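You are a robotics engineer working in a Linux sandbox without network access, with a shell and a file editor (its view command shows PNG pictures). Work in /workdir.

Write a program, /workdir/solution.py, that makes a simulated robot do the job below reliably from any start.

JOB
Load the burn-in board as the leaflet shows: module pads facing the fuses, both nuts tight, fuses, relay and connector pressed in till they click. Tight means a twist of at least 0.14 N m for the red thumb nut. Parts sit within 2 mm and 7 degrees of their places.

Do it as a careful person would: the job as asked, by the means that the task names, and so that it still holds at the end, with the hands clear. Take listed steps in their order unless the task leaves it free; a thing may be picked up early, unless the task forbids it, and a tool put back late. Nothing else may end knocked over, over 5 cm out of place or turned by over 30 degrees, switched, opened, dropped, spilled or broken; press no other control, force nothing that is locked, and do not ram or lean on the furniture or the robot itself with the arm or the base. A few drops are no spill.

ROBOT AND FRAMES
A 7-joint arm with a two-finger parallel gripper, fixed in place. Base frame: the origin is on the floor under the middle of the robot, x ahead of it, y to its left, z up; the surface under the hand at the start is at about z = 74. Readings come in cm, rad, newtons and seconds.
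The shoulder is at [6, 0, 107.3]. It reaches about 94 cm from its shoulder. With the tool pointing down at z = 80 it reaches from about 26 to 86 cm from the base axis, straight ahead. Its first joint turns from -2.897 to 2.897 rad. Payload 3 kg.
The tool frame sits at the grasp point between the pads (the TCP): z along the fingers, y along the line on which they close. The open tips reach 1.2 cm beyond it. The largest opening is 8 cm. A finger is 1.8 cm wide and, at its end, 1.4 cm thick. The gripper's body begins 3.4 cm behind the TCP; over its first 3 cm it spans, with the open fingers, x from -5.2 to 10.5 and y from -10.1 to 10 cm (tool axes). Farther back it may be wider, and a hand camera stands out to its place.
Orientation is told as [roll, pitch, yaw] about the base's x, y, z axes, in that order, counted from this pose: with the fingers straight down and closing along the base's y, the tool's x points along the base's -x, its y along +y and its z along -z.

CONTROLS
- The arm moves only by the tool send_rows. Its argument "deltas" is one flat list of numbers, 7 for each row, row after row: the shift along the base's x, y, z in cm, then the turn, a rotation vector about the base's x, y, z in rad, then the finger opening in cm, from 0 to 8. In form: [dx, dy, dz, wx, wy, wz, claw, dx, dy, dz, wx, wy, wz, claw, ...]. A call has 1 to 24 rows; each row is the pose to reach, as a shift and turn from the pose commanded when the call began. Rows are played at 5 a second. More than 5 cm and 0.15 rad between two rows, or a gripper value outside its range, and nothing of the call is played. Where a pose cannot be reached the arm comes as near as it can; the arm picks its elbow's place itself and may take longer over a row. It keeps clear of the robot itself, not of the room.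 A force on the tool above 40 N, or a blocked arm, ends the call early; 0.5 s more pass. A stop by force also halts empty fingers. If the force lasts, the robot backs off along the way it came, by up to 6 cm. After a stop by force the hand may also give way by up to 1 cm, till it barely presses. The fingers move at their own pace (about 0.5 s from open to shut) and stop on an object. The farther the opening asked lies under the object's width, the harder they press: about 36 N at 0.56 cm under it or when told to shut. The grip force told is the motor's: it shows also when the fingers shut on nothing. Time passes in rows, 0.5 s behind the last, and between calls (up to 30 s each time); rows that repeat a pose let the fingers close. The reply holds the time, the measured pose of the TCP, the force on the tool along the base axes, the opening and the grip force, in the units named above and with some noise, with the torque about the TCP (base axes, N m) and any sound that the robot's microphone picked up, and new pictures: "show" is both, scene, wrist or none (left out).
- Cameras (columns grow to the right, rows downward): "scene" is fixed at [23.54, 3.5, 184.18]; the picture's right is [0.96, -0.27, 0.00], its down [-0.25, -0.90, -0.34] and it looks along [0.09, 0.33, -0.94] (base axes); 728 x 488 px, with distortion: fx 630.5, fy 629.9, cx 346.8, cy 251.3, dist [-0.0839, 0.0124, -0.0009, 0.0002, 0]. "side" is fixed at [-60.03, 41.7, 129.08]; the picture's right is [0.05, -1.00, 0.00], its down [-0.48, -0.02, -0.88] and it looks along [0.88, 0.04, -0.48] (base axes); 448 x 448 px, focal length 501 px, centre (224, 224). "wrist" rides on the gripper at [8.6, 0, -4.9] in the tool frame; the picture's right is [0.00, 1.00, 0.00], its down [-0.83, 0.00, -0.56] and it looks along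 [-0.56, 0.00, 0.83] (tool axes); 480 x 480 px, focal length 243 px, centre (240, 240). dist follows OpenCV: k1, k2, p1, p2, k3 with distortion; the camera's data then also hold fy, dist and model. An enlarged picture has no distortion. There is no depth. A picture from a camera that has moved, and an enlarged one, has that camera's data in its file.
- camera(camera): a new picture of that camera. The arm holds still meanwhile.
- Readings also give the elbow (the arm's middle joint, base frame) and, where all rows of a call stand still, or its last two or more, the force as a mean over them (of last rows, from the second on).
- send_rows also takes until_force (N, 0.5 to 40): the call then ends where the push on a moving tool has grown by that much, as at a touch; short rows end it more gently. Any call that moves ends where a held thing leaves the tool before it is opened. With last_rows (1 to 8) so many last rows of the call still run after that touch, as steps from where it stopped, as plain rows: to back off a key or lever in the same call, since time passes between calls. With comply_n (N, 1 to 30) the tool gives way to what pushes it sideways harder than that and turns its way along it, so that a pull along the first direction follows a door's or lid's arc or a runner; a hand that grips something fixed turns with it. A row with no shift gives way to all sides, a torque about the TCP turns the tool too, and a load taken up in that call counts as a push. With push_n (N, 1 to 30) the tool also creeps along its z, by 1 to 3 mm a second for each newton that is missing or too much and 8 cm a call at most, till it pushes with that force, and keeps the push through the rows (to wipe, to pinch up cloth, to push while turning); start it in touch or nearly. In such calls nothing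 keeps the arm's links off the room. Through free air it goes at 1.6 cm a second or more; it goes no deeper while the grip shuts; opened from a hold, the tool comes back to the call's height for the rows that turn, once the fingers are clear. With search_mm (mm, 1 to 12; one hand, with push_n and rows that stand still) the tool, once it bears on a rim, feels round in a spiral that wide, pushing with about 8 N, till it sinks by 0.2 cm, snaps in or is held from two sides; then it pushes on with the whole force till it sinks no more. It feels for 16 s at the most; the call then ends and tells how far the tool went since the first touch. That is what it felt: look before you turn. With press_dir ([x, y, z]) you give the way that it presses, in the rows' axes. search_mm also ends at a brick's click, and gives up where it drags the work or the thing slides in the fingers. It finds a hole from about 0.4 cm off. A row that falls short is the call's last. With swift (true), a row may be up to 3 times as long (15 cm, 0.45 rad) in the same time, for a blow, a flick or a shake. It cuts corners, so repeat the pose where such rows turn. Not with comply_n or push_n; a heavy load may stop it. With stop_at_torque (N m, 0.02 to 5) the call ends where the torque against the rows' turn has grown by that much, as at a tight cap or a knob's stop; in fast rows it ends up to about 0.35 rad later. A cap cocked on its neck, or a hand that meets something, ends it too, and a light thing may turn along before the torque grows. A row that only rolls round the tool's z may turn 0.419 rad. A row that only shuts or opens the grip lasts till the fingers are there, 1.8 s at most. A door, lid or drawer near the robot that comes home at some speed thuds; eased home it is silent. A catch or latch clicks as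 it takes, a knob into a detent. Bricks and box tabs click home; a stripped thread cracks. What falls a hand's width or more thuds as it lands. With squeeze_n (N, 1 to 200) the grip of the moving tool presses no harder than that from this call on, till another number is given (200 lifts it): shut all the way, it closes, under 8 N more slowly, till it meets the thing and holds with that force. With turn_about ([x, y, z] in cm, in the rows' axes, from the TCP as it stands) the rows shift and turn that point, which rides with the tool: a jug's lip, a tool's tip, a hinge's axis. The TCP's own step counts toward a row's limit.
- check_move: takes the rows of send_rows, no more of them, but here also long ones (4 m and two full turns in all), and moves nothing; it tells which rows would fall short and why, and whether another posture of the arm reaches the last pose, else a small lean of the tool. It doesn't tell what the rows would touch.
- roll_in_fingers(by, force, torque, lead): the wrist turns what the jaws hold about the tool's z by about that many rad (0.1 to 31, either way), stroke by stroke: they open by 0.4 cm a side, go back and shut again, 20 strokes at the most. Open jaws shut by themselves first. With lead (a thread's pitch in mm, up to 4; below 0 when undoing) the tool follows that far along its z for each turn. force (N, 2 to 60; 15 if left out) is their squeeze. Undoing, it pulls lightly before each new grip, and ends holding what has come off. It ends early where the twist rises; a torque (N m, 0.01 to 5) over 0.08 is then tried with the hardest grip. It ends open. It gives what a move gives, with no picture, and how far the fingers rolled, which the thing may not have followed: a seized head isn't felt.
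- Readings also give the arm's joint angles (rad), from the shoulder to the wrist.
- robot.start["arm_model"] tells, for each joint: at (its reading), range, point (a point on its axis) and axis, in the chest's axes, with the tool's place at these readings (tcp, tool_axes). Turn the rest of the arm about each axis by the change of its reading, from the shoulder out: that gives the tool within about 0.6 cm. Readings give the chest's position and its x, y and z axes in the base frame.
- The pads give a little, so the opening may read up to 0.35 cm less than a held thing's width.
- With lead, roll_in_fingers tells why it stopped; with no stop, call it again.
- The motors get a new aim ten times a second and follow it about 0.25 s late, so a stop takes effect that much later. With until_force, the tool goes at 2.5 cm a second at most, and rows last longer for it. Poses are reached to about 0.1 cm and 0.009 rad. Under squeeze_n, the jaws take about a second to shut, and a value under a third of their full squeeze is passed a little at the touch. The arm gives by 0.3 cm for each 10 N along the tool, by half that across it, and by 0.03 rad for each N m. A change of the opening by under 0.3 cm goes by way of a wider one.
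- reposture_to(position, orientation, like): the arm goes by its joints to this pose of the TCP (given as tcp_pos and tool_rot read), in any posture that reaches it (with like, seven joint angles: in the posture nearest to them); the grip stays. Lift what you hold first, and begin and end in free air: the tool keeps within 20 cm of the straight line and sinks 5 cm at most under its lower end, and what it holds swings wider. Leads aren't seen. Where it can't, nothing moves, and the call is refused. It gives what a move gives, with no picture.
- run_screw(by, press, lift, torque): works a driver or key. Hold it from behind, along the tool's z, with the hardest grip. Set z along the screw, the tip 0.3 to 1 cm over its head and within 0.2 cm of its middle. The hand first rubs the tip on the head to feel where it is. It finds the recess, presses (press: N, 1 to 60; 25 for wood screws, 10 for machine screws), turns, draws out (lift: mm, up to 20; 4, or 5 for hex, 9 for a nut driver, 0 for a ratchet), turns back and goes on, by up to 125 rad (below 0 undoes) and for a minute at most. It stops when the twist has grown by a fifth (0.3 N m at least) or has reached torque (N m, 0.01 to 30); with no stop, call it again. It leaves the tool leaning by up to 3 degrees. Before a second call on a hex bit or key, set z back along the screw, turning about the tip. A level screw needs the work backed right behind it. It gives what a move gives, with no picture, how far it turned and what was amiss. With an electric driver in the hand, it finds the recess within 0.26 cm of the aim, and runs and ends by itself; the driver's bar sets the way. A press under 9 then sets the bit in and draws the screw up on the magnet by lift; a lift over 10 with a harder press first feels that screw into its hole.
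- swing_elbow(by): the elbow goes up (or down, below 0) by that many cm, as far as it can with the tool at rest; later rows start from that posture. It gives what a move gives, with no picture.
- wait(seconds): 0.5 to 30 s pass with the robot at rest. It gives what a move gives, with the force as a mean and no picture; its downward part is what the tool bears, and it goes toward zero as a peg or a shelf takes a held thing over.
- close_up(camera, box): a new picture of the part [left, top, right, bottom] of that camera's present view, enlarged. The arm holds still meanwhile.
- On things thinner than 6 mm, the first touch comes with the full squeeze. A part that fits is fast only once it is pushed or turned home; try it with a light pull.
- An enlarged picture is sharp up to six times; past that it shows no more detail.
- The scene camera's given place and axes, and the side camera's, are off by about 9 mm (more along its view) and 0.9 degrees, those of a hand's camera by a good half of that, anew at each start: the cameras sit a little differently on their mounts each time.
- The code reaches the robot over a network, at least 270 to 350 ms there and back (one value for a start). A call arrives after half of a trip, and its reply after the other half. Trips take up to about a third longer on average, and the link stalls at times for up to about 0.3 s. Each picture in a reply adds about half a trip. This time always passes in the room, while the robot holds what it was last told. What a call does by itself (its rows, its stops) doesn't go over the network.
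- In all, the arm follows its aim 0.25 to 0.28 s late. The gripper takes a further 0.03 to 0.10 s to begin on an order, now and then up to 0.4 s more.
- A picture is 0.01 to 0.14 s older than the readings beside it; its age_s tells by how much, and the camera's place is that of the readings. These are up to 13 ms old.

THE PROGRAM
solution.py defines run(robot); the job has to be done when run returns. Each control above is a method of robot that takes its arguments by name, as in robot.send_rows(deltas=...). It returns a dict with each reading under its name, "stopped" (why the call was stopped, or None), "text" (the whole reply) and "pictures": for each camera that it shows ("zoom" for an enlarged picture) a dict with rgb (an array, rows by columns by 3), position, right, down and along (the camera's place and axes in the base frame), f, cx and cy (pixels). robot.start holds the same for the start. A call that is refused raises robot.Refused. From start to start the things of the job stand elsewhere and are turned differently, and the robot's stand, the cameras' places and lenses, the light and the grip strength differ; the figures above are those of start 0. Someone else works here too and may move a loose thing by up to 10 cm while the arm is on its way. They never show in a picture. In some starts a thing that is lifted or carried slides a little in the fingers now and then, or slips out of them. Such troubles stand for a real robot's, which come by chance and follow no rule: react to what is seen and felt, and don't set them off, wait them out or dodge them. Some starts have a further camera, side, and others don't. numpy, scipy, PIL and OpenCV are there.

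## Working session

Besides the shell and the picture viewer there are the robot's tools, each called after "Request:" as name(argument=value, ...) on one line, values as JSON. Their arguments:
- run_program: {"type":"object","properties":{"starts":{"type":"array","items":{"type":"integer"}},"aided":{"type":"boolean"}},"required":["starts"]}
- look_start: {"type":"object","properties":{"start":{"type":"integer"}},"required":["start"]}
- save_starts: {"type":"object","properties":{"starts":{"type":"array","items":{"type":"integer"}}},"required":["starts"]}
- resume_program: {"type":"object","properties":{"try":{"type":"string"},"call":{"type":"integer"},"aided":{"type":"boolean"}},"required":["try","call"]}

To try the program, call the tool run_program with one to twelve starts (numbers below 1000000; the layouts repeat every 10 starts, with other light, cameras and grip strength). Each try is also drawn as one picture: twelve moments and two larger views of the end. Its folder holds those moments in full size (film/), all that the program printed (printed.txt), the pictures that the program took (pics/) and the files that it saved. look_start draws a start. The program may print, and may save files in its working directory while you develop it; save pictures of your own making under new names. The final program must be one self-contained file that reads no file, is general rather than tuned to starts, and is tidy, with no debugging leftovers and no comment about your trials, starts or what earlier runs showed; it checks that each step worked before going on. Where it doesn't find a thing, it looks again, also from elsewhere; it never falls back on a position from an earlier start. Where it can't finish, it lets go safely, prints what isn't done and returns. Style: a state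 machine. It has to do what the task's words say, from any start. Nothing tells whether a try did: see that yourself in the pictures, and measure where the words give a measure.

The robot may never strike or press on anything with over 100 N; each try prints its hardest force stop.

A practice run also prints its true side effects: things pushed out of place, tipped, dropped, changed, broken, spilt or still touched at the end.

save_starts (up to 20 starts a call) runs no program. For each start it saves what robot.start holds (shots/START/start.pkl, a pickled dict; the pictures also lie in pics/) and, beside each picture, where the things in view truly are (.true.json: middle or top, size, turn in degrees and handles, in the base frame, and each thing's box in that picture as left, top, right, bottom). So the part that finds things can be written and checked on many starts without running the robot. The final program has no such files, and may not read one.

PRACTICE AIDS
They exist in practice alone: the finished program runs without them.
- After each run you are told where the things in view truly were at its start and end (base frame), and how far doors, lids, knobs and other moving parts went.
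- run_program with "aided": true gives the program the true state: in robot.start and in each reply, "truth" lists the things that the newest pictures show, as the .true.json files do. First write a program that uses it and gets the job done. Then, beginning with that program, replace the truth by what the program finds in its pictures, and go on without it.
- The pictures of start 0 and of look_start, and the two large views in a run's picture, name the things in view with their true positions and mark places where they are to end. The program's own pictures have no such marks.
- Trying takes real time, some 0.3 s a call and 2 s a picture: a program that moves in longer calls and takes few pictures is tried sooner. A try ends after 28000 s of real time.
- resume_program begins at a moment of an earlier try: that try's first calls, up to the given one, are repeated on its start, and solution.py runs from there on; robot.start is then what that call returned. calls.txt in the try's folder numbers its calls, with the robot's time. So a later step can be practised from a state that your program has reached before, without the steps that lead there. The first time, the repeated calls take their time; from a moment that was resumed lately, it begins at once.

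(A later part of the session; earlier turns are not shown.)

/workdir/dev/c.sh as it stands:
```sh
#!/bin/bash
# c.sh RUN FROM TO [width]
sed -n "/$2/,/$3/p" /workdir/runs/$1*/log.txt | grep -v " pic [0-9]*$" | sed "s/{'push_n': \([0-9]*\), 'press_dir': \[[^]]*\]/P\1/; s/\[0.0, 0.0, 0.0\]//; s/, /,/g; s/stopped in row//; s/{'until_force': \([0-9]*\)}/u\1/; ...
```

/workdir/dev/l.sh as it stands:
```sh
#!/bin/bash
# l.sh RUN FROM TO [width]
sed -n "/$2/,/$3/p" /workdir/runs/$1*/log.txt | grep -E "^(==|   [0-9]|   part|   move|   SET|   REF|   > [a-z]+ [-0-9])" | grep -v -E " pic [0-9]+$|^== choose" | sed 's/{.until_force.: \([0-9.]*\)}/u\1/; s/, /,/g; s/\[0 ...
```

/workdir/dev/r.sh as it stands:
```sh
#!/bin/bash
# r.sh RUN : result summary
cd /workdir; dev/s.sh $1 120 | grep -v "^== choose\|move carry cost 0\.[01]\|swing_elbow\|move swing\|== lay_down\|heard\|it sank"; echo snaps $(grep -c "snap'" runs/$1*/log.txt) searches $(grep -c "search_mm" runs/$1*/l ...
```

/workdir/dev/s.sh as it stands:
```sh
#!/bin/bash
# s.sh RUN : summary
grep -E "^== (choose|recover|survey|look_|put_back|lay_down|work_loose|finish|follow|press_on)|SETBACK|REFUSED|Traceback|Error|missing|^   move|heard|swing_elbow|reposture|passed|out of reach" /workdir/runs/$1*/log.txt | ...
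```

Request:
run_program(starts=[44,47])

```text
start 44: the program ran to its end; ended at 1321 s after 736 calls; force stops 2, the hardest at 40 N; side effects: none; picture: runs/037_start44/film.png
truly, at the start (base frame, cm): camera module middle [46.4, 41.2, 75.8], turned 87.0 degrees; lens hood middle [34.5, 22.6, 74.9], turned -172.0 degrees; camera module middle [37.2, 32.5, 75.8], turned 74.0 degrees; lens hood middle [45.8, 53.4, 74.9], turned -140.0 degrees; camera module middle [33.9, 17.8, 75.3], turned 95.0 degrees; lens hood middle [43.4, 46.7, 75.4], turned -166.0 degrees; camera module middle [31.5, 43.2, 75.3], turned 74.0 degrees; lens hood middle [32.0, 38.3, 74.9], turned 117.0 degrees; camera module middle [66.4, 48.3, 75.3], turned -152.0 degrees; lens hood middle [40.1, 42.2, 75.4], turned -117.0 degrees; camera module middle [64.2, 41.7, 75.3], turned -146.0 degrees; lens hood middle [33.9, 7.1, 74.9], turned -74.0 degrees; hold-down plate middle [60.5, -17.1, 76.1], turned -165.0 degrees; red thumb nut middle [49.9, -36.2, 74.7], turned 105.0 degrees; red thumb nut middle [32.0, 2.4, 74.7], turned -179.0 degrees; purple blade fuse middle [45.2, -25.1, 74.8], turned 36.0 degrees
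truly, at the end (base frame, cm): camera module middle [53.2, 7.2, 77.0], turned -90.0 degrees; lens hood middle [53.2, 19.2, 78.4], turned -143.0 degrees; camera module middle [48.1, 19.5, 77.0], turned -90.0 degrees; lens hood middle [53.2, 6.9, 78.4], turned -171.0 degrees; camera module middle [53.3, 13.3, 77.0], turned -90.0 degrees; lens hood middle [48.2, 12.9, 78.3], turned -165.0 degrees; camera module middle [48.1, 13.3, 77.0], turned -90.0 degrees; lens hood middle [48.1, 19.2, 78.3], turned 145.0 degrees; camera module middle [53.2, 19.5, 77.0], turned -90.0 degrees; lens hood middle [53.4, 13.0, 78.4], turned -116.0 degrees; camera module middle [48.1, 7.2, 77.0], turned -90.0 degrees; lens hood middle [48.0, 6.8, 78.3], turned -105.0 degrees; hold-down plate middle [50.6, 12.9, 80.3], turned -90.0 degrees; red thumb nut middle [50.7, 23.7, 80.4], turned -67.0 degrees; red thumb nut middle [50.7, 2.1, 80.4], turned -94.0 degrees; purple blade fuse middle [42.3, 22.8, 76.7], turned -90.0 degrees
module 3: the part does not sit well in the fingers
gap 0.631 0.8452380952380952
gap 0.02 0.891156462585034
gap 0.545 0.7484662576687117
gap 0.033 0.7922077922077922
gap -0.011 0.7553956834532374
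gap 0.035 0.9642857142857143
gap 0.024 0.8391608391608392
gap 0.109 0.9760479041916168
gap 0.067 0.825
gap 0.03 0.7933333333333333
real 1587 sim 1321.0 calls 736 pics 134 done 24

start 47: the program ran to its end; ended at 1127 s after 665 calls; force stops 0; side effects: none; picture: runs/037_start47/film.png
truly, at the start (base frame, cm): camera module middle [48.2, 58.6, 75.3], turned 136.0 degrees; lens hood middle [38.8, 59.0, 74.9], turned 58.0 degrees; camera module middle [35.4, 49.6, 75.3], turned -123.0 degrees; lens hood middle [35.1, 33.8, 74.9], turned 116.0 degrees; camera module middle [34.8, 17.6, 75.3], turned 84.0 degrees; lens hood middle [65.9, 44.8, 74.9], turned -175.0 degrees; camera module middle [44.7, 39.3, 75.8], turned -180.0 degrees; lens hood middle [37.7, 23.2, 74.9], turned 167.0 degrees; camera module middle [55.4, 59.9, 75.3], turned -59.0 degrees; lens hood middle [41.2, 15.7, 74.9], turned -61.0 degrees; camera module middle [51.4, 36.8, 75.8], turned -5.0 degrees; lens hood middle [37.7, 9.6, 74.9], turned -57.0 degrees; hold-down plate middle [59.4, -16.7, 76.5], turned -87.0 degrees; red thumb nut middle [36.1, 3.1, 74.7], turned -66.0 degrees; red thumb nut middle [42.0, -25.5, 74.7], turned -40.0 degrees; purple blade fuse middle [53.1, 0.0, 74.8], turned -50.0 degrees
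truly, at the end (base frame, cm): camera module middle [53.4, 24.6, 77.0], turned -90.0 degrees; lens hood middle [53.3, 18.0, 78.3], turned 59.0 degrees; camera module middle [58.5, 18.4, 77.0], turned -90.0 degrees; lens hood middle [53.4, 24.2, 78.3], turned 146.0 degrees; camera module middle [58.6, 24.6, 77.0], turned -90.0 degrees; lens hood middle [58.6, 24.2, 78.4], turned -145.0 degrees; camera module middle [58.5, 12.2, 77.0], turned -90.0 degrees; lens hood middle [58.5, 11.8, 78.4], turned 139.0 degrees; camera module middle [53.4, 12.2, 77.0], turned -90.0 degrees; lens hood middle [58.5, 18.1, 78.4], turned -72.0 degrees; camera module middle [53.4, 18.4, 77.0], turned -90.0 degrees; lens hood middle [53.4, 11.8, 78.3], turned -87.0 degrees; hold-down plate middle [56.0, 17.9, 80.3], turned 90.0 degrees; red thumb nut middle [55.9, 7.2, 80.4], turned -40.0 degrees; red thumb nut middle [55.9, 28.8, 80.4], turned -138.0 degrees; purple blade fuse middle [47.5, 27.8, 76.6], turned -90.0 degrees
module 2: the part has slipped out of the fingers
module 2: the fingers closed to 0.00 cm, not on the part
gap 0.529 0.7325581395348837
gap 0.059 0.8218390804597702
gap 0.522 0.8160919540229885
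gap 0.009 0.7880794701986755
gap -0.043 0.8053691275167785
gap 0.051 0.9401197604790419
gap -0.028 0.8680555555555556
gap -0.055 0.9357142857142857
gap -0.027 0.8137931034482758
relay: stopped in row 4: the force on the tool changed by as much as was asked; the commanded pose now lies on the row's line, as far along as the tool got
real 1423 sim 1126.5 calls 665 pics 132 done 24
```

```bash
cd /workdir; dev/r.sh 037_start44; echo ------; dev/r.sh 037_start47; grep -n "40 N\|force on the tool" runs/037_start44/log.txt | cut -c1-200 | head
```

```text
== survey @19 w40
 missing []
 move carry cost 0.25 lean [3,3] area 0.9
 SETBACK the part does not sit well in the fingers
== recover @92 module 3 w191
== put_back @94 module 3 w195
== look_nearby @101 module 3 w212
 move carry cost 1.18 lean [6,6] area 0.53
 move carry cost 0.91 lean [6,6] area 0.62
 move carry cost 0.61 lean [15,15] area 0.7
 move lay_down cost 3.85 lean [21,21] area 0.5
 move lay_down cost 1.58 lean [0,0] area 0.52
 497 t896 r1 -> [46.92,-6.38,-0.2] F [-0.9,-0.5,3.6] w 1.78 stopped in row 1: the force on the tool passed its limit at 
 move lay_down cost 3.11 lean [0,0] area 0.18
 548 t981 r2 [0.0,0.0,-0.25] {'until_force': 3} -> [47.01,-6.15,-0.18] F [0.8,-0.8,0.9] w 2.63 stopped in row 2: the for
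 move carry cost 0.21 lean [4,3] area 2.43
 move lay_down cost 4.64 lean [38,51] area 0.52
 move lay_down cost 5.01 lean [36,51] area 0.94
 move lay_down cost 3.59 lean [20,39] area 1.02
 move lay_down cost 7.62 lean [45,42] area 0.11
== finish @734 w1585
snaps 5 searches 3
== tighten @445 tightening nut 1 w986 Tz 0.22 q7 -0.92  == tighten @460 tightening nut 2 w1011 Tz 0.2 q7 -0.215  Tz 0.25 q7 -0.105  
037_start44 purple fuse 6 0.91 [-0.09  0.    0.11] [-1.5 -0.2 -0.4] | z only 0.12 0.44
037_start44 orange fuse 6 0.98 [-0.   -0.02 -0.02] [-3.3 -0.5  0.1] | z only 0.0 0.97
037_start44 red fuse 3 1.0 [-0.04 -0.01 -0.01] [-1.6  0.3  0.5] | z only 0.0 0.85
037_start44 relay 2 0.73 [ 0.03 -0.05  0.04] [0.2 0.7 0.6] | z only -0.01 0.68
   part [9.2, -5.61, 1.35] tilt 0.0 share 0.96 [ 0.   -0.01  0.  ] board 0.79 [ 0.11 -0.14]
------
== survey @19 w37
 missing []
 SETBACK the part has slipped out of the fingers
== recover @67 module 2 w133
== look_nearby @69 module 2 w137
 SETBACK the fingers closed to 0.00 cm,not on the part
== recover @82 module 2 w157
== look_nearby @84 module 2 w160
 move carry cost 0.86 lean [14,0] area 0.93
 move carry cost 0.97 lean [9,9] area 0.85
 move carry cost 0.43 lean [9,12] area 0.47
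 move lay_down cost 2.42 lean [0,0] area 0.26
 move lay_down cost 1.34 lean [6,12] area 0.28
 move lay_down cost 0.36 lean [0,0] area 0.52
 SETBACK stopped in row 4: the force on the tool changed by as much as was asked; the commanded pose now lies on the row
== recover @604 relay w1297
== put_back @606 relay w1305
== look_nearby @610 relay w1311
 move carry cost 0.49 lean [12,12] area 1.86
== finish @663 w1421
snaps 5 searches 1
== tighten @412 tightening nut 1 w911 Tz 0.23 q7 -0.798  == tighten @429 tightening nut 2 w991 Tz 0.2 q7 -1.339  Tz 0.24 q7 -1.312  
037_start47 purple fuse 5 0.91 [-0.01  0.   -0.  ] [1.  0.6 0.2] | z only -0.02 0.91
037_start47 orange fuse 7 0.98 [-0.07 -0.01  0.  ] [-1.4 -0.1 -0.1] | z only 0.01 0.57
037_start47 red fuse 3 0.98 [-0.05 -0.02  0.06] [-2.9  0.3  1. ] | z only 0.08 0.73
037_start47 relay 2 0.7 [ 0.01 -0.02  0.03] [ 0.2 -0.6 -0.5] | z only 0.01 0.7
   part [9.22, -5.63, 1.35] tilt 0.0 share 1.0 [ 0.02 -0.03  0.  ] board 0.85 [0.06 0.17]
710:   497 t896 r1 [0.0, 0.0, 0.0]  -> [46.92, -6.38, -0.2] F [-0.9, -0.5, 3.6] w 1.78 stopped in row 1: the force on the tool passed its limit at 40 N (the readings are from after the stop) 
781:   548 t981 r2 [0.0, 0.0, -0.25] {'until_force': 3} -> [47.01, -6.15, -0.18] F [0.8, -0.8, 0.9] w 2.63 stopped in row 2: the force on the tool passed its limit at 40 N (the readings are from after
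```

View /workdir/runs/037_start44/film.png

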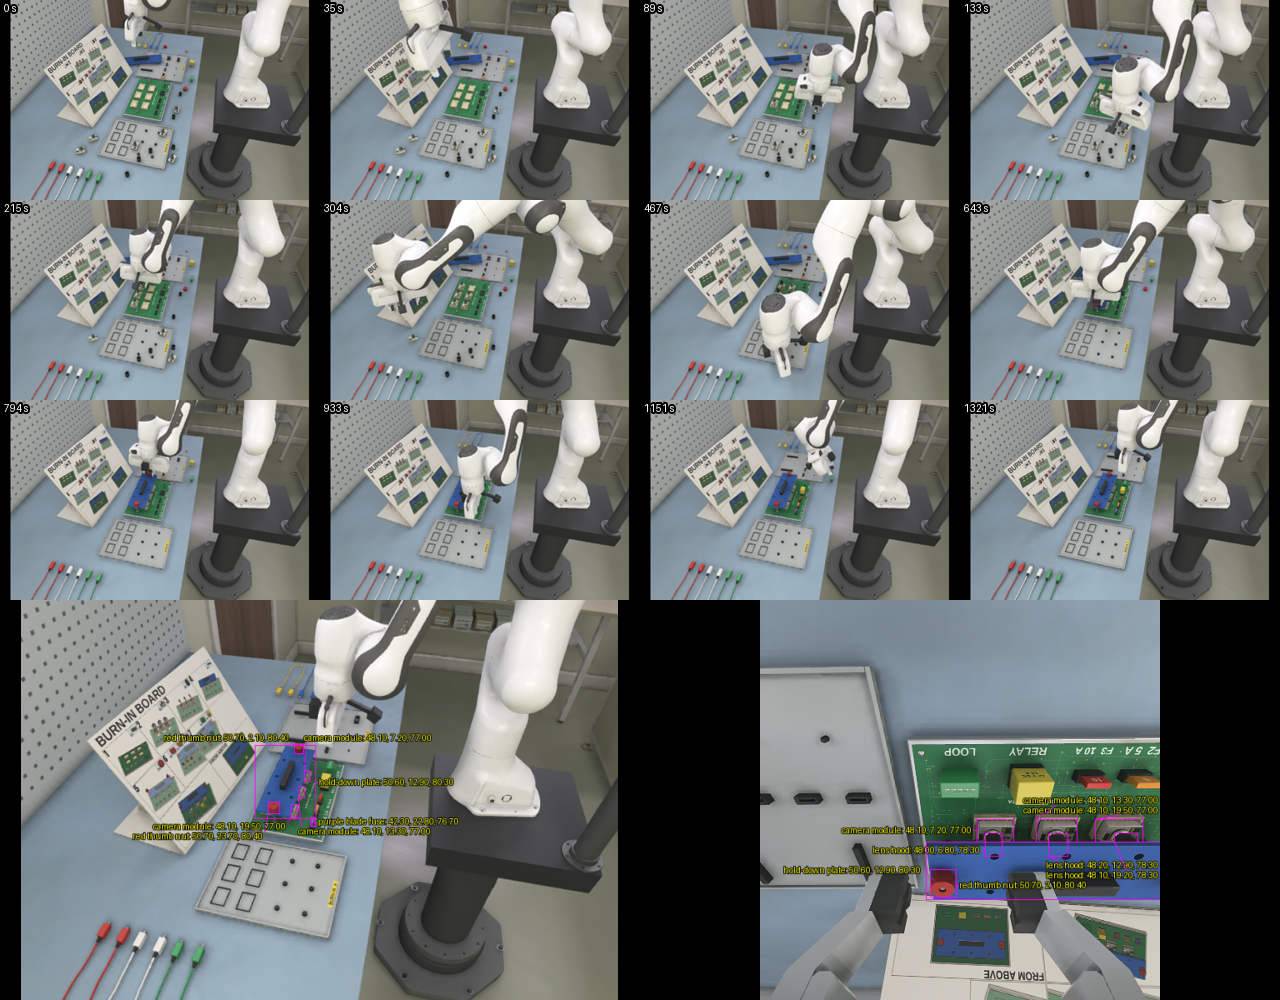

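View /workdir/runs/037_start47/film.png

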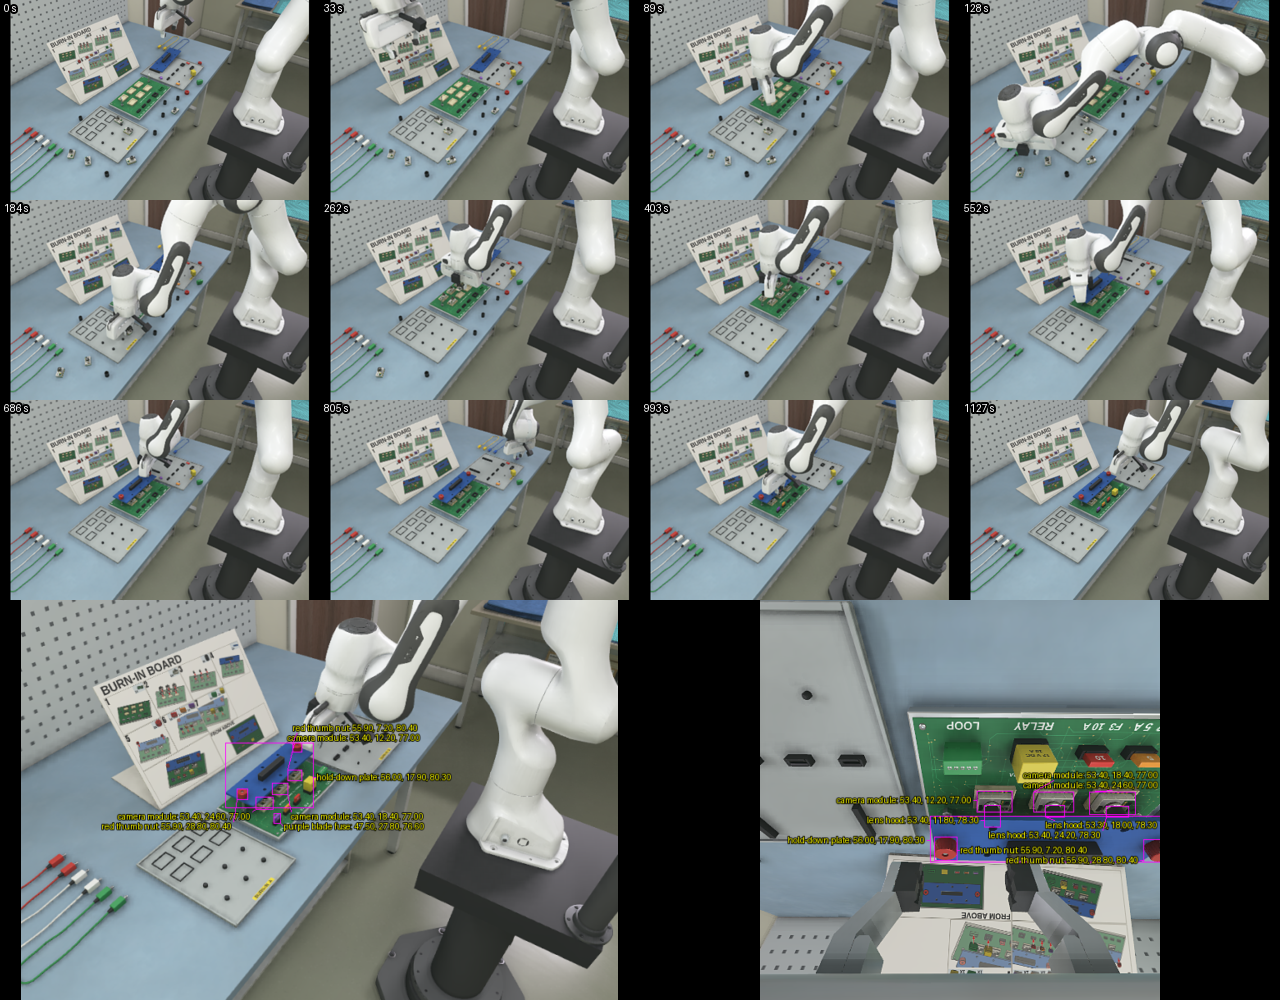

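```bash
cd /workdir; sed -n 690,800p runs/037_start44/log.txt | grep -v " pic [0-9]*$" | cut -c1-210
```

```text
   483 t872 r8 [2.33, 3.23, -0.03] yaw 1.0  -> [47.11, -6.05, 2.14] F [0.5, -0.1, 0.3] w 1.8  
   484 t874 r4 [0.02, 0.05, -1.83] {'until_force': 3} -> [47.1, -5.91, 0.33] F [0.4, -0.3, 0.4] w 1.8  
   485 t876 r16 [0.0, 0.0, -1.5] {'until_force': 2} -> [47.16, -5.91, -0.19] F [0.4, 0.1, 0.9] w 1.8 stopped in row 7: TOUCH 
   486 t878 r1 [0.0, 0.0, 0.0]  -> [47.08, -5.88, -0.19] F [-0.1, -0.1, 0.4] w 2.59  
   487 t880 r5 [0.0, 0.0, 5.5]  -> [47.12, -6.01, 5.22] F [0.2, -0.0, 0.0] w 2.59  
   part [47.44, -5.43, -1.19] tilt 90.1 share 0.79 0.08 0.075 board 0.42 [ 0.07 -0.14]
== choose @487 purple fuse w1073
== inspect @487 purple fuse w1073
   488 t884 r20 [3.3, 5.69, 3.78] yaw -2.7  -> [50.33, -0.21, 9.07] F [-0.8, 0.5, 0.0] w 7.99  
   489 t886 r4 [0.49, 0.85, 0.57] yaw -0.4  -> [50.95, 0.62, 9.73] F [-1.0, -1.0, 0.4] w 7.99  
   491 t888 r3 [-3.51, -6.06, -5.02]  -> [47.23, -5.36, 4.78] F [-0.1, -0.2, 1.3] w 7.99  
   part [47.36, -5.47, -1.19] tilt 90.0 share 0.94 0.04 0.020
   move swing_upright cost 0 lean [0, 90] area 0.39 tool [46.89, -6.31, -0.2] [-9.8, -4.61, 2.13]
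== pick @492 purple fuse w1080
   493 t890 r2 [-0.49, -0.9, -2.16]  -> [46.61, -6.29, 2.59] F [-0.1, 0.6, -0.4] w 2.59  
   494 t892 r2 [0.08, -0.01, -1.51]  -> [46.86, -6.27, 1.03] F [-0.5, 0.0, 1.5] w 2.59  
   495 t893 r2 [0.0, 0.0, -0.93] {'until_force': 4} -> [46.82, -6.41, 0.05] F [-0.4, -0.3, -0.5] w 2.59  
   496 t894 r2 [0.0, 0.0, -0.3] {'until_force': 3} -> [46.93, -6.36, -0.2] F [0.2, -0.7, 0.8] w 2.59  
   497 t896 r1 [0.0, 0.0, 0.0]  -> [46.92, -6.38, -0.2] F [-0.9, -0.5, 3.6] w 1.78 stopped in row 1: the force on the tool passed its limit at 40 N (the readings are from after the stop) 
   498 t897 r3 [0.0, 0.0, 2.0]  -> [47.03, -6.35, 1.76] F [-0.6, 1.0, -0.4] w 1.78  
== swing_upright @498 purple fuse w1085
   499 t901 r17 [-50.07, 2.57, 5.46] yaw 0.5  -> [-3.26, -3.73, 7.19] F [0.1, -0.0, 0.2] w 1.78  
   501 t904 r1 [0.05, -0.02, -1.46] {'squeeze_n': 3} -> [-3.12, -3.81, 5.82] F [-1.2, -0.1, 0.6] w 1.85  
   502 t906 r5 [-0.08, 0.05, -1.45] {'until_force': 8} -> [-3.11, -3.78, 4.31] F [0.2, 0.3, 0.4] w 1.85  
   503 t907 r4 [0.0, 1.15, 0.0] {'until_force': 8} -> [-3.08, -2.7, 4.33] F [-0.2, -0.1, -0.1] w 1.85  
   504 t909 r3 [-0.0, 0.1, 0.7] {'until_force': 8} -> [-3.07, -2.62, 5.06] F [-0.1, -0.6, -0.1] w 1.88  
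   505 t911 r4 [0.0, 0.3, 0.85] {'until_force': 8} -> [-3.12, -2.3, 5.83] F [-1.1, -1.7, -1.6] w 1.88  
   506 t913 r4 [0.0, 0.75, 0.5] {'until_force': 8} -> [-3.11, -1.63, 6.37] F [0.1, -0.6, -0.3] w 1.88  
   507 t914 r4 [-0.0, -1.1, 0.05] {'until_force': 8} -> [-3.11, -2.65, 6.48] F [0.3, -0.0, 0.2] w 1.88  
   508 t916 r2 [0.0, 0.0, 0.0] {'squeeze_n': 200} -> [-3.11, -2.65, 6.47] F [-0.1, -0.4, -0.0] w 1.76  
   509 t917 r1 [-0.0, -1.65, 0.35]  -> [-3.12, -4.31, 6.76] F [-1.1, 0.5, -0.8] w 1.76  
   part [-3.13, -4.17, 5.04] tilt 5.2 share 0.91 14 0.91 [0.04 0.01 0.01] [-0.   -0.09  0.  ] board 0.82 [ 0.03 -0.09]
== carry @510 purple fuse w1110
   511 t919 r3 [-6.64, -1.31, -0.25]  -> [-9.84, -5.63, 6.67] F [0.4, 0.1, -0.3] w 1.76  
   512 t921 r4 [0.0, 0.0, -1.5] {'until_force': 5} -> [-9.8, -5.66, 5.06] F [-0.2, -0.4, 0.1] w 1.76  
   part [-9.83, -5.71, 3.31] tilt 1.4 share 0.89 4 0.87 [-0.01 -0.01  0.02] [ 0.    -0.021 -0.   ] board 0.86 [ 0.05 -0.07]
== insert @513 purple fuse w1118
   514 t923 r3 [0.01, 0.14, -1.2] {'until_force': 5} -> err [0.06, 0.09, 0.93] F [-0.3, -0.0, 0.4] w 1.76  
   515 t924 r1 [-0.04, -0.06, 0.01]  -> err [0.06, 0.07, 0.93] F [0.5, -0.2, 0.1] w 1.76  
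   516 t925 r1 [-0.04, -0.05, 0.01]  -> err [-0.03, -0.0, 0.91] F [-0.5, -0.1, 0.1] w 1.76  
   517 t927 r6 [0.0, 0.0, -1.11] {'until_force': 5} -> err [-0.06, -0.0, 0.61] F [-0.1, 0.3, -0.2] w 1.76 stopped in row 4: TOUCH 
   518 t929 r5 [0.0, 0.0, 0.0] {'push_n': 9, 'press_dir': [0, 0, -1]} -> err [-0.05, -0.01, 0.45] F [1.3, -1.9, 7.3] w 1.76  
   519 t933 r5 [0.0, 0.0, 0.0] {'push_n': 9, 'press_dir': [0, 0, -1], 'search_mm': 4} -> err [-0.09, -0.04, 0.24] F [1.0, 0.4, 7.7] w 1.76 stopped in row 5: it sank and bears again, or is held from two sides {'
== press @519 purple fuse w1144
   520 t935 r5 [0.0, 0.0, 0.0] {'push_n': 1, 'press_dir': [0, 0, -1]} -> err [-0.09, -0.04, 0.24] F [0.1, -0.1, 1.0] w 1.76  
   521 t936 r1 [0.0, 0.0, 0.0]  -> [-9.9, -5.59, 3.16] F [0.2, 0.2, 0.4] w 2.56  
   522 t938 r5 [0.0, 0.0, 5.5]  -> [-9.76, -5.58, 8.61] F [-0.2, -0.1, -0.9] w 2.56  
== verify @522 purple fuse w1152
   part [-9.89, -5.45, 1.17] tilt 0.0 share 0.98 [-0.09  0.15  0.  ] board 0.95 [ 0.04 -0.06]
== choose @523 purple fuse w1153
== inspect @523 orange fuse w1153
   524 t942 r8 [27.63, 9.27, 1.5]  -> [17.94, 3.95, 10.22] F [-0.8, 0.7, -0.1] w 7.98  
   526 t944 r3 [-0.78, -7.05, -1.02]  -> [17.13, -3.17, 9.23] F [0.2, 0.4, -0.6] w 7.98  
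   part [16.98, -3.37, -0.69] tilt 90.0 share 0.9 0.09 0.064
   move lay_down cost 3.11 lean [0, 0] area 0.18 tool [17.22, -3.27, 0.3] [47.31, -5.59, -0.2]
== pick @527 orange fuse w1159
   528 t948 r13 [0.17, -0.02, -6.14] yaw 1.7  -> [17.16, -3.37, 3.01] F [-0.9, 0.2, 0.2] w 3.09  
   529 t950 r2 [0.02, 0.03, -1.49]  -> [17.16, -3.32, 1.52] F [0.4, -0.9, -0.6] w 3.09  
   530 t951 r2 [0.0, 0.0, -0.92] {'until_force': 4} -> [17.17, -3.29, 0.59] F [0.3, -0.6, 0.0] w 3.09  
   531 t953 r2 [0.0, 0.0, -0.34] {'until_force': 3} -> [17.16, -3.27, 0.29] F [-0.4, -0.2, 0.4] w 3.09 stopped in row 2: TOUCH 
   532 t954 r1 [0.0, 0.0, 0.0]  -> [17.15, -3.26, 0.29] F [0.3, -0.1, 1.1] w 2.19  
   533 t956 r3 [0.0, 0.0, 2.0]  -> [17.17, -3.36, 2.33] F [-1.0, 0.3, 0.4] w 2.19  
== lay_down @533 orange fuse w1169
   534 t960 r20 [28.61, -2.17, 0.14] yaw -2.5  -> [45.72, -5.55, 2.41] F [-0.3, -0.7, 0.3] w 2.19  
   535 t962 r4 [1.59, -0.12, -0.14]  -> [47.33, -5.65, 2.26] F [-0.4, -0.7, -0.5] w 2.19  
   536 t964 r4 [0.03, 0.1, -1.97] {'until_force': 3} -> [47.33, -5.55, 0.3] F [0.2, -0.0, 0.2] w 2.19  
   537 t966 r16 [0.0, 0.0, -1.5] {'until_force': 2} -> [47.4, -5.53, -0.19] F [0.6, -1.2, 0.9] w 2.19 stopped in row 7: TOUCH 
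   538 t967 r1 [0.0, 0.0, 0.0]  -> [47.4, -5.53, -0.19] F [0.1, 0.0, 0.5] w 3.1  
   539 t969 r5 [0.0, 0.0, 5.5]  -> [47.42, -5.44, 5.34] F [-0.6, -1.0, 0.3] w 3.1  
   part [47.51, -5.37, -1.17] tilt 89.8 share 0.9 0.09 0.064 board 0.95 [ 0.04 -0.06]
== choose @539 orange fuse w1183
== inspect @539 orange fuse w1183
   540 t971 r5 [3.6, 6.23, 4.37] yaw 0.5  -> [50.89, 0.58, 9.77] F [0.4, -0.0, 0.0] w 7.97  
   542 t973 r3 [-3.46, -6.03, -5.03]  -> [47.55, -5.51, 4.8] F [0.7, 0.2, -0.3] w 7.97  
   part [47.49, -5.39, -1.19] tilt 90.0 share 0.9 0.02 0.007
   move swing_upright cost 0 lean [0, 90] area 0.39 tool [46.98, -6.2, -0.2] [-5.8, -4.61, 2.13]
== pick @543 orange fuse w1187
   544 t976 r2 [-0.54, -0.78, -2.18]  -> [47.0, -6.2, 2.63] F [-0.2, -0.5, 0.2] w 2.63  
   545 t977 r2 [-0.01, 0.0, -1.53]  -> [47.0, -6.06, 1.17] F [0.0, 0.7, -0.8] w 2.63  
   546 t978 r1 [-0.02, -0.09, -0.09]  -> [47.03, -6.21, 1.01] F [0.3, -0.0, 0.0] w 2.63  
   547 t979 r2 [0.0, 0.0, -0.91] {'until_force': 4} -> [46.92, -6.2, -0.0] F [-0.0, -0.6, -1.3] w 2.63  
   548 t981 r2 [0.0, 0.0, -0.25] {'until_force': 3} -> [47.01, -6.15, -0.18] F [0.8, -0.8, 0.9] w 2.63 stopped in row 2: the force on the tool passed its limit at 40 N (the readings are from after the stop) 
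   549 t982 r1 [0.0, 0.0, 0.0]  -> [47.02, -6.15, -0.18] F [-0.0, -0.0, -0.0] w 1.74  
   550 t984 r3 [0.0, 0.0, 2.0]  -> [46.96, -6.17, 1.86] F [0.4, 0.5, 0.0] w 1.74  
== swing_upright @550 orange fuse w1192
   551 t988 r17 [-50.16, 2.46, 5.46] yaw 0.6  -> [-3.07, -3.88, 7.24] F [0.6, 0.8, -0.2] w 1.74  
   553 t990 r1 [-0.07, 0.14, -1.51] {'squeeze_n': 3} -> [-3.14, -3.69, 5.74] F [0.9, 0.0, -0.5] w 1.87  
   554 t992 r5 [0.06, -0.12, -1.43] {'until_force': 8} -> [-3.16, -3.74, 4.34] F [-0.7, -0.1, -0.6] w 1.87  
   555 t994 r4 [-0.0, 1.15, 0.0] {'until_force': 8} -> [-3.1, -2.54, 4.3] F [-1.1, -0.1, 0.3] w 1.87  
   556 t996 r3 [0.0, 0.1, 0.7] {'until_force': 8} -> [-3.17, -2.41, 4.92] F [0.7, -1.4, -1.4] w 1.89  
   557 t998 r4 [0.0, 0.3, 0.85] {'until_force': 8} -> [-3.2, -2.14, 5.88] F [0.1, -0.9, 0.1] w 1.89  
   558 t999 r4 [-0.0, 0.75, 0.5] {'until_force': 8} -> [-3.24, -1.41, 6.38] F [0.5, -2.1, 0.9] w 1.89  
   559 t1001 r4 [-0.0, -1.1, 0.05] {'until_force': 8} -> [-3.19, -2.47, 6.44] F [0.2, 0.3, -1.0] w 1.89  
   560 t1002 r2 [0.0, 0.0, 0.0] {'squeeze_n': 200} -> [-3.16, -2.45, 6.43] F [0.2, 0.3, -0.1] w 1.77  
   561 t1003 r1 [-0.0, -1.65, 0.35]  -> [-3.17, -4.1, 6.72] F [-0.5, -0.3, -0.8] w 1.77  
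   part [-3.2, -4.11, 4.93] tilt 1.4 share 0.96 14 0.94 [0.12 0.   0.09] [-0.    -0.026  0.   ] board 0.75 [ 0.04 -0.07]
== carry @562 orange fuse w1213
   563 t1006 r2 [-2.65, -1.34, -0.18]  -> [-5.87, -5.56, 6.56] F [0.2, -0.3, 1.0] w 1.77  
   564 t1007 r4 [0.0, 0.0, -1.5] {'until_force': 5} -> [-5.84, -5.49, 5.03] F [0.7, 0.1, 0.4] w 1.77  
```

```bash
cd /workdir; dev/c.sh 037_start44 "== inspect.*module 3" "== look_nearby" 190 | head -50; echo -----; dev/c.sh 037_start47 "== inspect.*module 2" "== inspect.*module 3" 190 | head -90;
```

```text
== inspect @74 module 3 w149
 75 t121 r20 [-7.76,-10.94,2.17] yaw 2.7 -> [-8.24,-5.6,9.72] F [0.1,-0.2,-0.4] w 7.96 
 76 t126 r20 [-7.76,-10.94,2.17] yaw 2.7 -> [-16.08,-16.44,11.91] F [0.5,-0.1,0.1] w 7.96 
 77 t128 r5 [-1.55,-2.19,0.43] yaw 0.5 -> [-17.57,-18.66,12.29] F [-0.3,0.0,-0.2] w 7.96 
 79 t130 r4 [-1.89,7.85,-5.0] -> [-19.43,-10.78,7.2] F [-0.4,0.4,-0.3] w 7.96 
 part [-19.51,-10.83,0.38] tilt 0.0 share 0.77 0.01 0.014
 move carry cost 0.08 lean [0,0] area 0.82 tool [-19.51,-10.83,0.93] [5.8,5.4,2.13]
== pick @80 module 3 w164
 81 t133 r2 [-0.03,-0.05,-2.07] -> [-19.45,-10.85,5.03] F [0.0,1.0,0.4] w 2.69 
 82 t134 r2 [-0.02,0.01,-1.45] -> [-19.63,-10.89,3.74] F [0.2,0.2,-0.7] w 2.69 
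 83 t135 r1 [0.09,0.04,-0.03] -> [-19.4,-10.83,3.74] F [0.1,-0.1,1.3] w 2.69 
 84 t136 r1 [-0.07,0.0,-0.03] -> [-19.51,-10.87,3.63] F [0.9,0.6,-0.2] w 2.69 
 85 t138 r5 [0.0,0.0,-2.4] u4 -> [-19.46,-10.86,1.25] F [0.8,-0.5,-0.1] w 2.69 
 86 t140 r2 [0.0,0.0,-0.37] u3 -> [-19.49,-10.74,0.9] F [-1.1,0.3,0.6] w 2.69 
 87 t141 r1 -> [-19.5,-10.77,0.89] F [-0.4,-0.3,0.4] w 2.1 
 88 t142 r3 [0.0,0.0,2.0] -> [-19.49,-10.83,2.86] F [0.2,0.4,-0.8] w 2.1 
== carry @88 module 3 w176
 89 t148 r20 [20.49,13.1,5.03] yaw -2.3 -> [1.04,2.18,7.96] F [0.3,-0.5,-0.3] w 2.1 
 90 t150 r7 [4.82,3.08,-2.38] yaw -0.5 -> [5.86,5.38,5.68] F [-0.8,0.5,0.6] w 2.1 
 91 t152 r4 [0.0,0.0,-1.5] u5 -> [5.78,5.39,4.12] F [-0.1,0.4,1.5] w 2.1 
 SETBACK the part does not sit well in the fingers
 part [5.77,5.37,3.61] tilt 0.2 share 0.32 4 0.28 [-0.07 0.01 -0.07] [ 0.001 0.01 -0. ] board 0.97 [-0.02 0.02]
 > module 3: the part does not sit well in the fingers
== recover @92 module 3 w191
 93 t154 r1 {'squeeze_n': 200} -> [5.77,5.39,4.13] F [0.3,-0.1,0.1] w 2.1 
 94 t156 r9 [0.0,0.0,2.5] u6 -> [5.9,5.34,6.64] F [0.4,0.3,-0.1] w 2.1 
== put_back @94 module 3 w195
 95 t161 r20 [-21.87,-16.51,-2.3] yaw 2.5 -> [-16.14,-11.2,4.28] F [-0.3,0.3,-0.6] w 2.11 
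 96 t163 r4 [-3.46,0.34,-0.36] yaw 0.4 -> [-19.63,-10.88,3.9] F [0.7,-0.2,0.2] w 2.12 
 97 t165 r6 [0.13,0.11,-2.51] u3 -> [-19.35,-10.76,1.35] F [0.2,0.1,0.6] w 2.12 
 98 t166 r1 [-0.1,-0.01,0.03] -> [-19.45,-10.78,1.37] F [-0.1,0.8,0.3] w 2.12 
 99 t167 r16 [0.0,0.0,-1.5] u2 -> [-19.49,-10.7,1.34] F [-0.7,-0.3,-0.1] w 2.12 3: TOUCH 
 100 t169 r1 -> [-19.46,-10.7,1.35] F [0.0,-0.1,0.0] w 2.71 
 101 t171 r5 [0.0,0.0,5.5] -> [-19.58,-10.81,7.0] F [-0.2,0.6,0.4] w 2.71 
== look_nearby @101 module 3 w212
== inspect @105 module 3 w220
 106 t182 r7 [-15.72,9.48,-14.8] yaw 0.7 -> [-35.3,-1.05,12.25] F [-0.3,-0.6,0.7] w 8.0 
 108 t184 r3 [7.03,-0.36,-4.99] -> [-28.39,-1.49,7.42] F [0.0,0.5,1.2] w 8.0 
 part [-28.14,-1.64,0.39] tilt 0.0 share 0.85 0.04 0.010
 move carry cost 0.12 lean [0,0] area 0.93 tool [-28.14,-1.64,0.84] [5.8,5.4,2.04]
== pick @109 module 3 w226
 110 t187 r2 [0.11,-0.11,-2.13] -> [-28.21,-1.67,5.16] F [-1.0,-0.2,0.0] w 2.73 
 111 t188 r2 [0.02,0.01,-1.49] -> [-28.14,-1.76,3.77] F [-0.7,-1.0,-0.3] w 2.73 
 112 t189 r1 [0.0,0.09,-0.05] -> [-28.14,-1.55,3.69] F [-0.6,0.2,-0.2] w 2.73 
 113 t190 r1 [0.0,-0.06,0.0] -> [-28.13,-1.67,3.69] F [-0.1,0.2,0.5] w 2.73 
 114 t192 r6 [0.0,0.0,-2.55] u4 -> [-27.93,-1.67,1.16] F [-0.0,-0.8,-0.2] w 2.73 
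 115 t194 r2 [0.0,0.0,-0.37] u3 -> [-27.96,-1.7,0.76] F [-0.1,0.9,-0.4] w 2.73 
 116 t195 r1 -> [-27.95,-1.7,0.75] F [-0.1,0.3,0.1] w 2.11 
 117 t196 r3 [0.0,0.0,2.0] -> [-28.0,-1.67,2.83] F [0.1,0.5,0.3] w 2.11 
== carry @117 module 3 w234
-----
== inspect @55 module 2 w112
 56 t89 r20 [-6.83,-7.31,2.78] yaw 2.5 -> [-13.28,-1.95,10.17] F [0.1,1.7,0.7] w 7.96 
 57 t93 r17 [-6.07,-6.49,2.07] yaw 2.2 -> [-19.4,-8.43,12.23] F [-0.5,0.3,-0.4] w 7.96 
 59 t95 r3 [0.58,6.96,-4.98] -> [-18.96,-1.46,7.32] F [0.1,-0.3,1.0] w 7.96 
 part [-18.76,-1.54,0.39] tilt 0.0 share 0.76 0.05 0.018
 move carry cost 0.07 lean [0,0] area 0.82 tool [-18.76,-1.54,0.93] [-0.4,5.4,2.13]
== pick @60 module 2 w122
 61 t98 r2 [0.09,-0.04,-2.1] -> [-18.81,-1.55,5.33] F [-0.4,0.1,0.1] w 2.76 
 62 t99 r2 [0.01,0.0,-1.54] -> [-18.78,-1.53,3.72] F [-0.6,-0.2,0.1] w 2.76 
 63 t101 r5 [0.0,0.0,-2.49] u4 -> [-18.76,-1.57,1.2] F [0.5,-0.5,-0.4] w 2.76 
 64 t102 r2 [0.0,0.0,-0.32] u3 -> [-18.76,-1.53,0.82] F [-0.6,0.8,-0.5] w 2.76 
 65 t104 r1 -> [-18.7,-1.56,0.87] F [0.3,0.5,-0.0] w 2.08 
 66 t105 r3 [0.0,0.0,2.0] -> [-18.78,-1.57,2.78] F [0.3,0.9,-0.7] w 2.08 
== carry @66 module 2 w130
 67 t108 r16 [18.35,6.94,2.6] yaw -1.5 -> [-10.18,-11.06,5.05] F [0.9,-0.8,0.2] w 0.0 9: the held thing left the tool 
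 SETBACK the part has slipped out of the fingers
 part [-18.76,-1.54,0.39] tilt 0.0 share 0.76 0.05 0.018 board 0.88 [-0. -0.]
 > module 2: the part has slipped out of the fingers
== recover @67 module 2 w133
 68 t108 r1 {'squeeze_n': 200} -> [-10.19,-11.06,5.01] F [-0.1,-0.2,0.2] w 0.0 
 69 t111 r6 [0.0,0.0,4.0] u10 -> [-10.19,-11.12,9.04] F [0.6,0.4,0.3] w 0.0 
== look_nearby @69 module 2 w137
 70 t115 r14 [-0.0,0.01,17.53] yaw -1.7 -> [-10.13,-11.07,26.51] F [-0.8,0.3,-0.5] w 7.99 
== choose @72 module 2 w142
== inspect @72 module 2 w142
 73 t119 r12 [-37.77,9.82,-14.78] yaw 1.5 -> [-47.82,-1.37,11.63] F [0.4,-0.4,-0.2] w 7.99 
 75 t121 r3 [5.94,3.69,-4.95] -> [-41.97,2.38,6.68] F [0.4,-0.2,0.3] w 7.99 
 part [-41.88,2.4,-0.12] tilt 0.0 share 0.78 0.04 0.007
 move carry cost 0.07 lean [0,0] area 0.93 tool [-41.88,2.4,0.34] [-0.4,5.4,2.04]
== pick @76 module 2 w150
 77 t124 r2 [0.08,-0.01,-2.06] -> [-41.95,2.35,4.61] F [0.3,1.1,-0.2] w 2.68 
 78 t125 r2 [0.02,0.01,-1.48] -> [-41.99,2.45,3.07] F [1.6,-0.2,0.1] w 2.68 
 79 t126 r1 [0.08,-0.04,0.08] -> [-41.93,2.37,3.18] F [0.0,-0.9,0.4] w 2.68 
 80 t128 r6 [0.0,0.0,-2.54] u4 -> [-41.83,2.44,0.71] F [0.2,0.1,1.3] w 2.68 
 81 t129 r3 [0.0,0.0,-0.42] u3 -> [-41.8,2.45,0.38] F [0.8,0.0,0.5] w 2.68 
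 82 t131 r1 -> [-41.8,2.46,0.4] F [-0.3,-0.0,0.0] w 0.0 
 SETBACK the fingers closed to 0.00 cm,not on the part
 > module 2: the fingers closed to 0.00 cm,not on the part
== recover @82 module 2 w157
 83 t132 r1 {'squeeze_n': 200} -> [-41.8,2.46,0.39] F [0.2,0.2,0.2] w 0.0 
 84 t134 r6 [0.0,0.0,4.0] u10 -> [-41.81,2.31,4.39] F [0.3,-0.3,0.0] w 0.0 
== look_nearby @84 module 2 w160
 85 t137 r10 [-0.08,0.04,22.27] yaw -1.2 -> [-41.99,2.45,26.79] F [-0.1,-1.9,-0.5] w 8.04 
== choose @87 module 2 w165
== inspect @87 module 2 w165
 88 t140 r6 [4.47,-16.11,-14.86] -> [-37.43,-13.52,11.68] F [-0.1,1.0,0.0] w 8.04 
 90 t142 r3 [5.86,-3.88,-4.97] -> [-31.8,-17.43,6.93] F [-0.5,0.3,0.0] w 8.04 
 part [-31.55,-17.61,-0.11] tilt 0.0 share 0.83 0.01 0.004
 move carry cost 0.07 lean [0,0] area 0.93 tool [-31.55,-17.61,0.34] [-0.4,5.4,2.04]
== pick @91 module 2 w170
 92 t145 r2 [0.09,-0.11,-2.14] -> [-31.7,-17.67,4.74] F [-0.4,-0.4,0.6] w 2.74 
 93 t146 r2 [0.04,0.02,-1.52] -> [-31.62,-17.64,3.19] F [0.6,0.4,-0.1] w 2.74 
 94 t148 r6 [0.0,0.0,-2.55] u4 -> [-31.49,-17.62,0.63] F [-0.7,-0.4,-0.5] w 2.74 
 95 t149 r2 [0.0,0.0,-0.34] u3 -> [-31.48,-17.61,0.3] F [0.0,-0.1,0.7] w 2.74 
 96 t151 r1 -> [-31.49,-17.59,0.29] F [0.0,0.2,1.7] w 2.08 
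 97 t152 r3 [0.0,0.0,2.0] -> [-31.49,-17.61,2.19] F [0.3,0.2,0.5] w 2.08 
== carry @97 module 2 w179
 98 t156 r15 [31.2,23.01,3.1] yaw 0.6 -> [-0.33,5.3,5.44] F [-0.4,-0.2,-0.2] w 2.08 
 99 t158 r4 [0.0,0.0,-1.5] u5 -> [-0.32,5.31,3.89] F [-0.0,0.5,-0.2] w 2.08 
 part [-0.43,5.31,3.5] tilt 0.1 share 0.62 4 0.62 [ 0. -0. 0.02] [ 0. -0.004 -0. ] board 0.82 [0.05 0. ]
== insert @100 module 2 w190
 101 t160 r3 [0.01,0.1,-1.17] u5 -> err [-0.02,0.05,0.73] F [0.3,-0.7,-1.0] w 2.08 
 102 t161 r1 [0.01,-0.04,-0.02] -> err [0.06,-0.04,0.74] F [-0.5,0.7,-0.1] w 2.08 
 103 t162 r1 [-0.04,0.03,-0.02] -> err [0.06,-0.03,0.63] F [-0.3,0.2,-0.2] w 2.08 
 104 t163 r1 [-0.04,0.02,0.05] -> err [0.06,-0.03,0.63] F [-0.1,0.1,-0.3] w 2.08 
 105 t165 r5 [0.0,0.0,-0.83] u5 -> err [-0.03,0.09,0.27] F [0.2,-1.1,1.5] w 2.08 5: TOUCH 
 106 t166 r5 P9} -> err [-0.07,0.04,0.0] F [1.0,-2.7,6.3] w 2.08 
 107 t168 r1 -> [-0.43,5.43,2.01] F [-0.3,0.2,0.2] w 2.66 
 108 t170 r5 [0.0,0.0,5.5] -> [-0.29,5.48,7.41] F [0.4,-0.1,0.0] w 2.66 
== verify @108 module 2 w203
 part [-0.44,5.46,1.59] tilt 0.0 share 0.58 [-0.04 0.06 0. ] board 0.93 [ 0.05 -0.02]
== choose @109 module 2 w205
== inspect @109 module 3 w205
```

```bash
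cd /workdir; dev/c.sh 037_start47 "== inspect.*relay" "== inspect.*connector" 190 | head -90;
```

```text
== inspect @592 relay w1280
 593 t1018 r9 [26.64,-2.88,3.9] yaw 0.8 -> [24.95,-8.27,12.29] F [-0.1,0.1,0.2] w 7.98 
 595 t1019 r3 [5.04,-4.83,-4.96] -> [29.82,-13.06,7.37] F [0.3,0.2,-0.1] w 7.98 
 part [29.91,-13.12,0.68] tilt 0.0 share 0.88 0.03 0.016
 move carry cost 0.01 lean [0,0] area 3.15 tool [29.91,-13.12,1.35] [3.6,-5.6,2.33]
== pick @596 relay w1285
 597 t1022 r2 [0.04,-0.0,-1.64] -> [30.0,-13.09,5.81] F [-0.2,-0.1,-0.2] w 3.2 
 598 t1023 r2 [-0.03,-0.01,-1.51] -> [29.91,-13.16,4.3] F [0.5,0.8,-0.8] w 3.2 
 599 t1025 r6 [0.0,0.0,-2.65] u4 -> [29.88,-13.12,1.52] F [-0.1,0.3,-1.2] w 3.2 
 600 t1026 r2 [0.0,0.0,-0.22] u3 -> [29.88,-13.12,1.33] F [-0.4,-0.3,-0.1] w 3.2 
 601 t1028 r1 -> [29.87,-13.12,1.33] F [-0.0,-0.0,0.1] w 2.52 
 602 t1029 r3 [0.0,0.0,2.0] -> [29.82,-13.24,3.36] F [-0.5,-0.6,0.2] w 2.63 
== carry @602 relay w1290
 603 t1032 r8 [-26.31,7.56,2.63] yaw -0.9 -> [3.6,-5.46,5.92] F [-0.4,0.1,-0.2] w 2.47 
 604 t1033 r4 [0.0,0.0,-1.5] u5 -> [3.66,-5.52,4.81] F [0.2,1.7,0.0] w 2.47 4: TOUCH 
 SETBACK 4: the force on the tool changed by as much as was asked; the commanded pose now lies on the row's line,as far along as the tool got
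 part [29.91,-13.12,0.68] tilt 0.0 share 0.88 0.03 0.016 board 0.91 [0.04 0.13]
 > relay: 4: the force on the tool changed by as much as was asked; the commanded pose now lies on the row's line,as far along as the tool got
== recover @604 relay w1297
 605 t1034 r1 {'squeeze_n': 200} -> [3.66,-5.52,4.81] F [0.5,1.9,-1.6] w 2.47 
 606 t1037 r9 [0.0,0.0,2.5] u6 -> [3.6,-5.59,7.47] F [-0.1,0.3,-0.9] w 2.47 
== put_back @606 relay w1305
 607 t1040 r8 [26.21,-7.6,-2.98] yaw 0.9 -> [30.11,-13.39,4.51] F [-0.7,-0.7,0.9] w 2.47 
 608 t1041 r6 [-0.24,0.27,-2.68] u3 -> [29.87,-13.12,3.23] F [-0.3,-2.1,6.0] w 2.47 5: TOUCH 
 609 t1042 r1 -> [29.81,-13.06,3.23] F [-0.3,-0.0,0.2] w 3.27 
 610 t1044 r5 [0.0,0.0,5.5] -> [29.57,-13.2,8.77] F [0.2,0.1,0.1] w 3.27 
== look_nearby @610 relay w1311
 611 t1047 r10 [0.02,-0.02,18.36] yaw -1.2 -> [29.75,-13.18,27.13] F [-0.0,0.1,1.0] w 7.96 
== choose @613 relay w1315
== inspect @613 relay w1315
 614 t1050 r5 [4.57,5.28,-14.66] yaw -0.4 -> [34.2,-7.88,12.39] F [0.4,0.3,-0.7] w 7.96 
 616 t1052 r3 [-4.47,-5.33,-4.99] -> [29.83,-13.34,7.43] F [-0.1,-0.3,0.5] w 7.96 
 part [30.03,-13.2,0.59] tilt 4.5 share 0.81 0.09 0.079
 move carry cost 0.15 lean [5,0] area 2.78 tool [29.93,-13.2,1.84] [3.6,-5.6,2.92]
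== pick @617 relay w1319
 618 t1054 r2 [0.06,0.05,-1.45] -> [29.94,-13.19,5.97] F [1.2,0.3,-1.7] w 2.56 
 619 t1055 r2 [-0.0,-0.0,-1.49] -> [29.89,-13.02,4.48] F [0.2,-0.3,-0.1] w 2.56 
 620 t1056 r1 [0.03,-0.12,0.01] -> [29.91,-13.09,4.61] F [-0.8,0.3,0.0] w 2.56 
 621 t1057 r1 [0.01,-0.07,-0.09] -> [29.89,-13.23,4.49] F [-0.9,0.5,0.2] w 2.56 
 622 t1059 r5 [0.0,0.0,-2.35] u4 -> [29.93,-13.26,2.16] F [0.3,0.3,0.3] w 2.56 
 623 t1060 r2 [0.0,0.0,-0.37] u3 -> [29.95,-13.23,1.81] F [-0.8,0.8,-1.0] w 2.56 
 624 t1062 r1 -> [30.0,-13.17,1.78] F [-0.1,1.5,0.7] w 1.92 
 625 t1063 r3 [0.0,0.0,2.0] -> [29.91,-13.3,3.65] F [-0.3,-0.2,-0.5] w 1.92 
== carry @625 relay w1325
 626 t1068 r20 [-26.43,7.79,2.98] yaw 2.3 -> [3.55,-5.46,6.75] F [-0.4,-0.0,0.1] w 1.92 
 627 t1069 r3 [-0.0,-0.0,-0.09] -> [3.55,-5.47,6.64] F [-0.3,-0.1,0.1] w 1.91 
 628 t1071 r4 [0.0,0.0,-1.5] u5 -> [3.43,-5.57,5.12] F [0.0,0.0,-0.5] w 1.91 
 part [3.4,-5.59,4.01] tilt 0.2 share 0.61 4 0.58 [-0.05 -0. -0.06] [-0. 0.007 -0. ] board 0.68 [0.09 0.14]
== insert @629 relay w1342
 630 t1073 r3 [0.22,-0.02,-1.3] u5 -> err [0.05,0.03,1.02] F [0.1,-0.2,0.2] w 1.91 
 631 t1074 r1 [-0.04,-0.02,0.01] -> err [0.06,0.03,1.01] F [0.8,-0.1,0.2] w 1.91 
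 632 t1075 r1 [-0.04,-0.02,0.02] -> err [-0.01,-0.01,1.0] F [0.4,0.5,0.6] w 1.91 
 633 t1077 r6 [0.0,0.0,-1.2] u5 -> err [-0.02,-0.01,0.49] F [-0.2,0.3,0.4] w 1.91 5: TOUCH 
== press @633 relay w1357
 634 t1079 r5 P12} -> err [-0.05,-0.0,0.33] F [-0.3,-3.3,9.8] w 1.91 
 635 t1081 r5 P22} -> err [-0.07,0.02,-0.03] F [0.3,-6.7,18.6] w 1.91 {'heard': 'snap'}
 636 t1082 r5 P1} -> err [-0.07,0.01,-0.03] F [0.5,-1.0,2.5] w 1.91 
 637 t1084 r1 -> [3.54,-5.57,2.65] F [-0.1,-0.1,0.2] w 2.63 
 638 t1086 r5 [0.0,0.0,5.5] -> [3.55,-5.72,8.28] F [0.4,-0.4,0.0] w 2.63 
== verify @638 relay w1377
 part [3.58,-5.63,1.66] tilt 0.0 share 0.65 [-0.02 -0.03 0. ] board 0.87 [0.08 0.13]
== choose @639 relay w1378
== inspect @639 connector w1378
```

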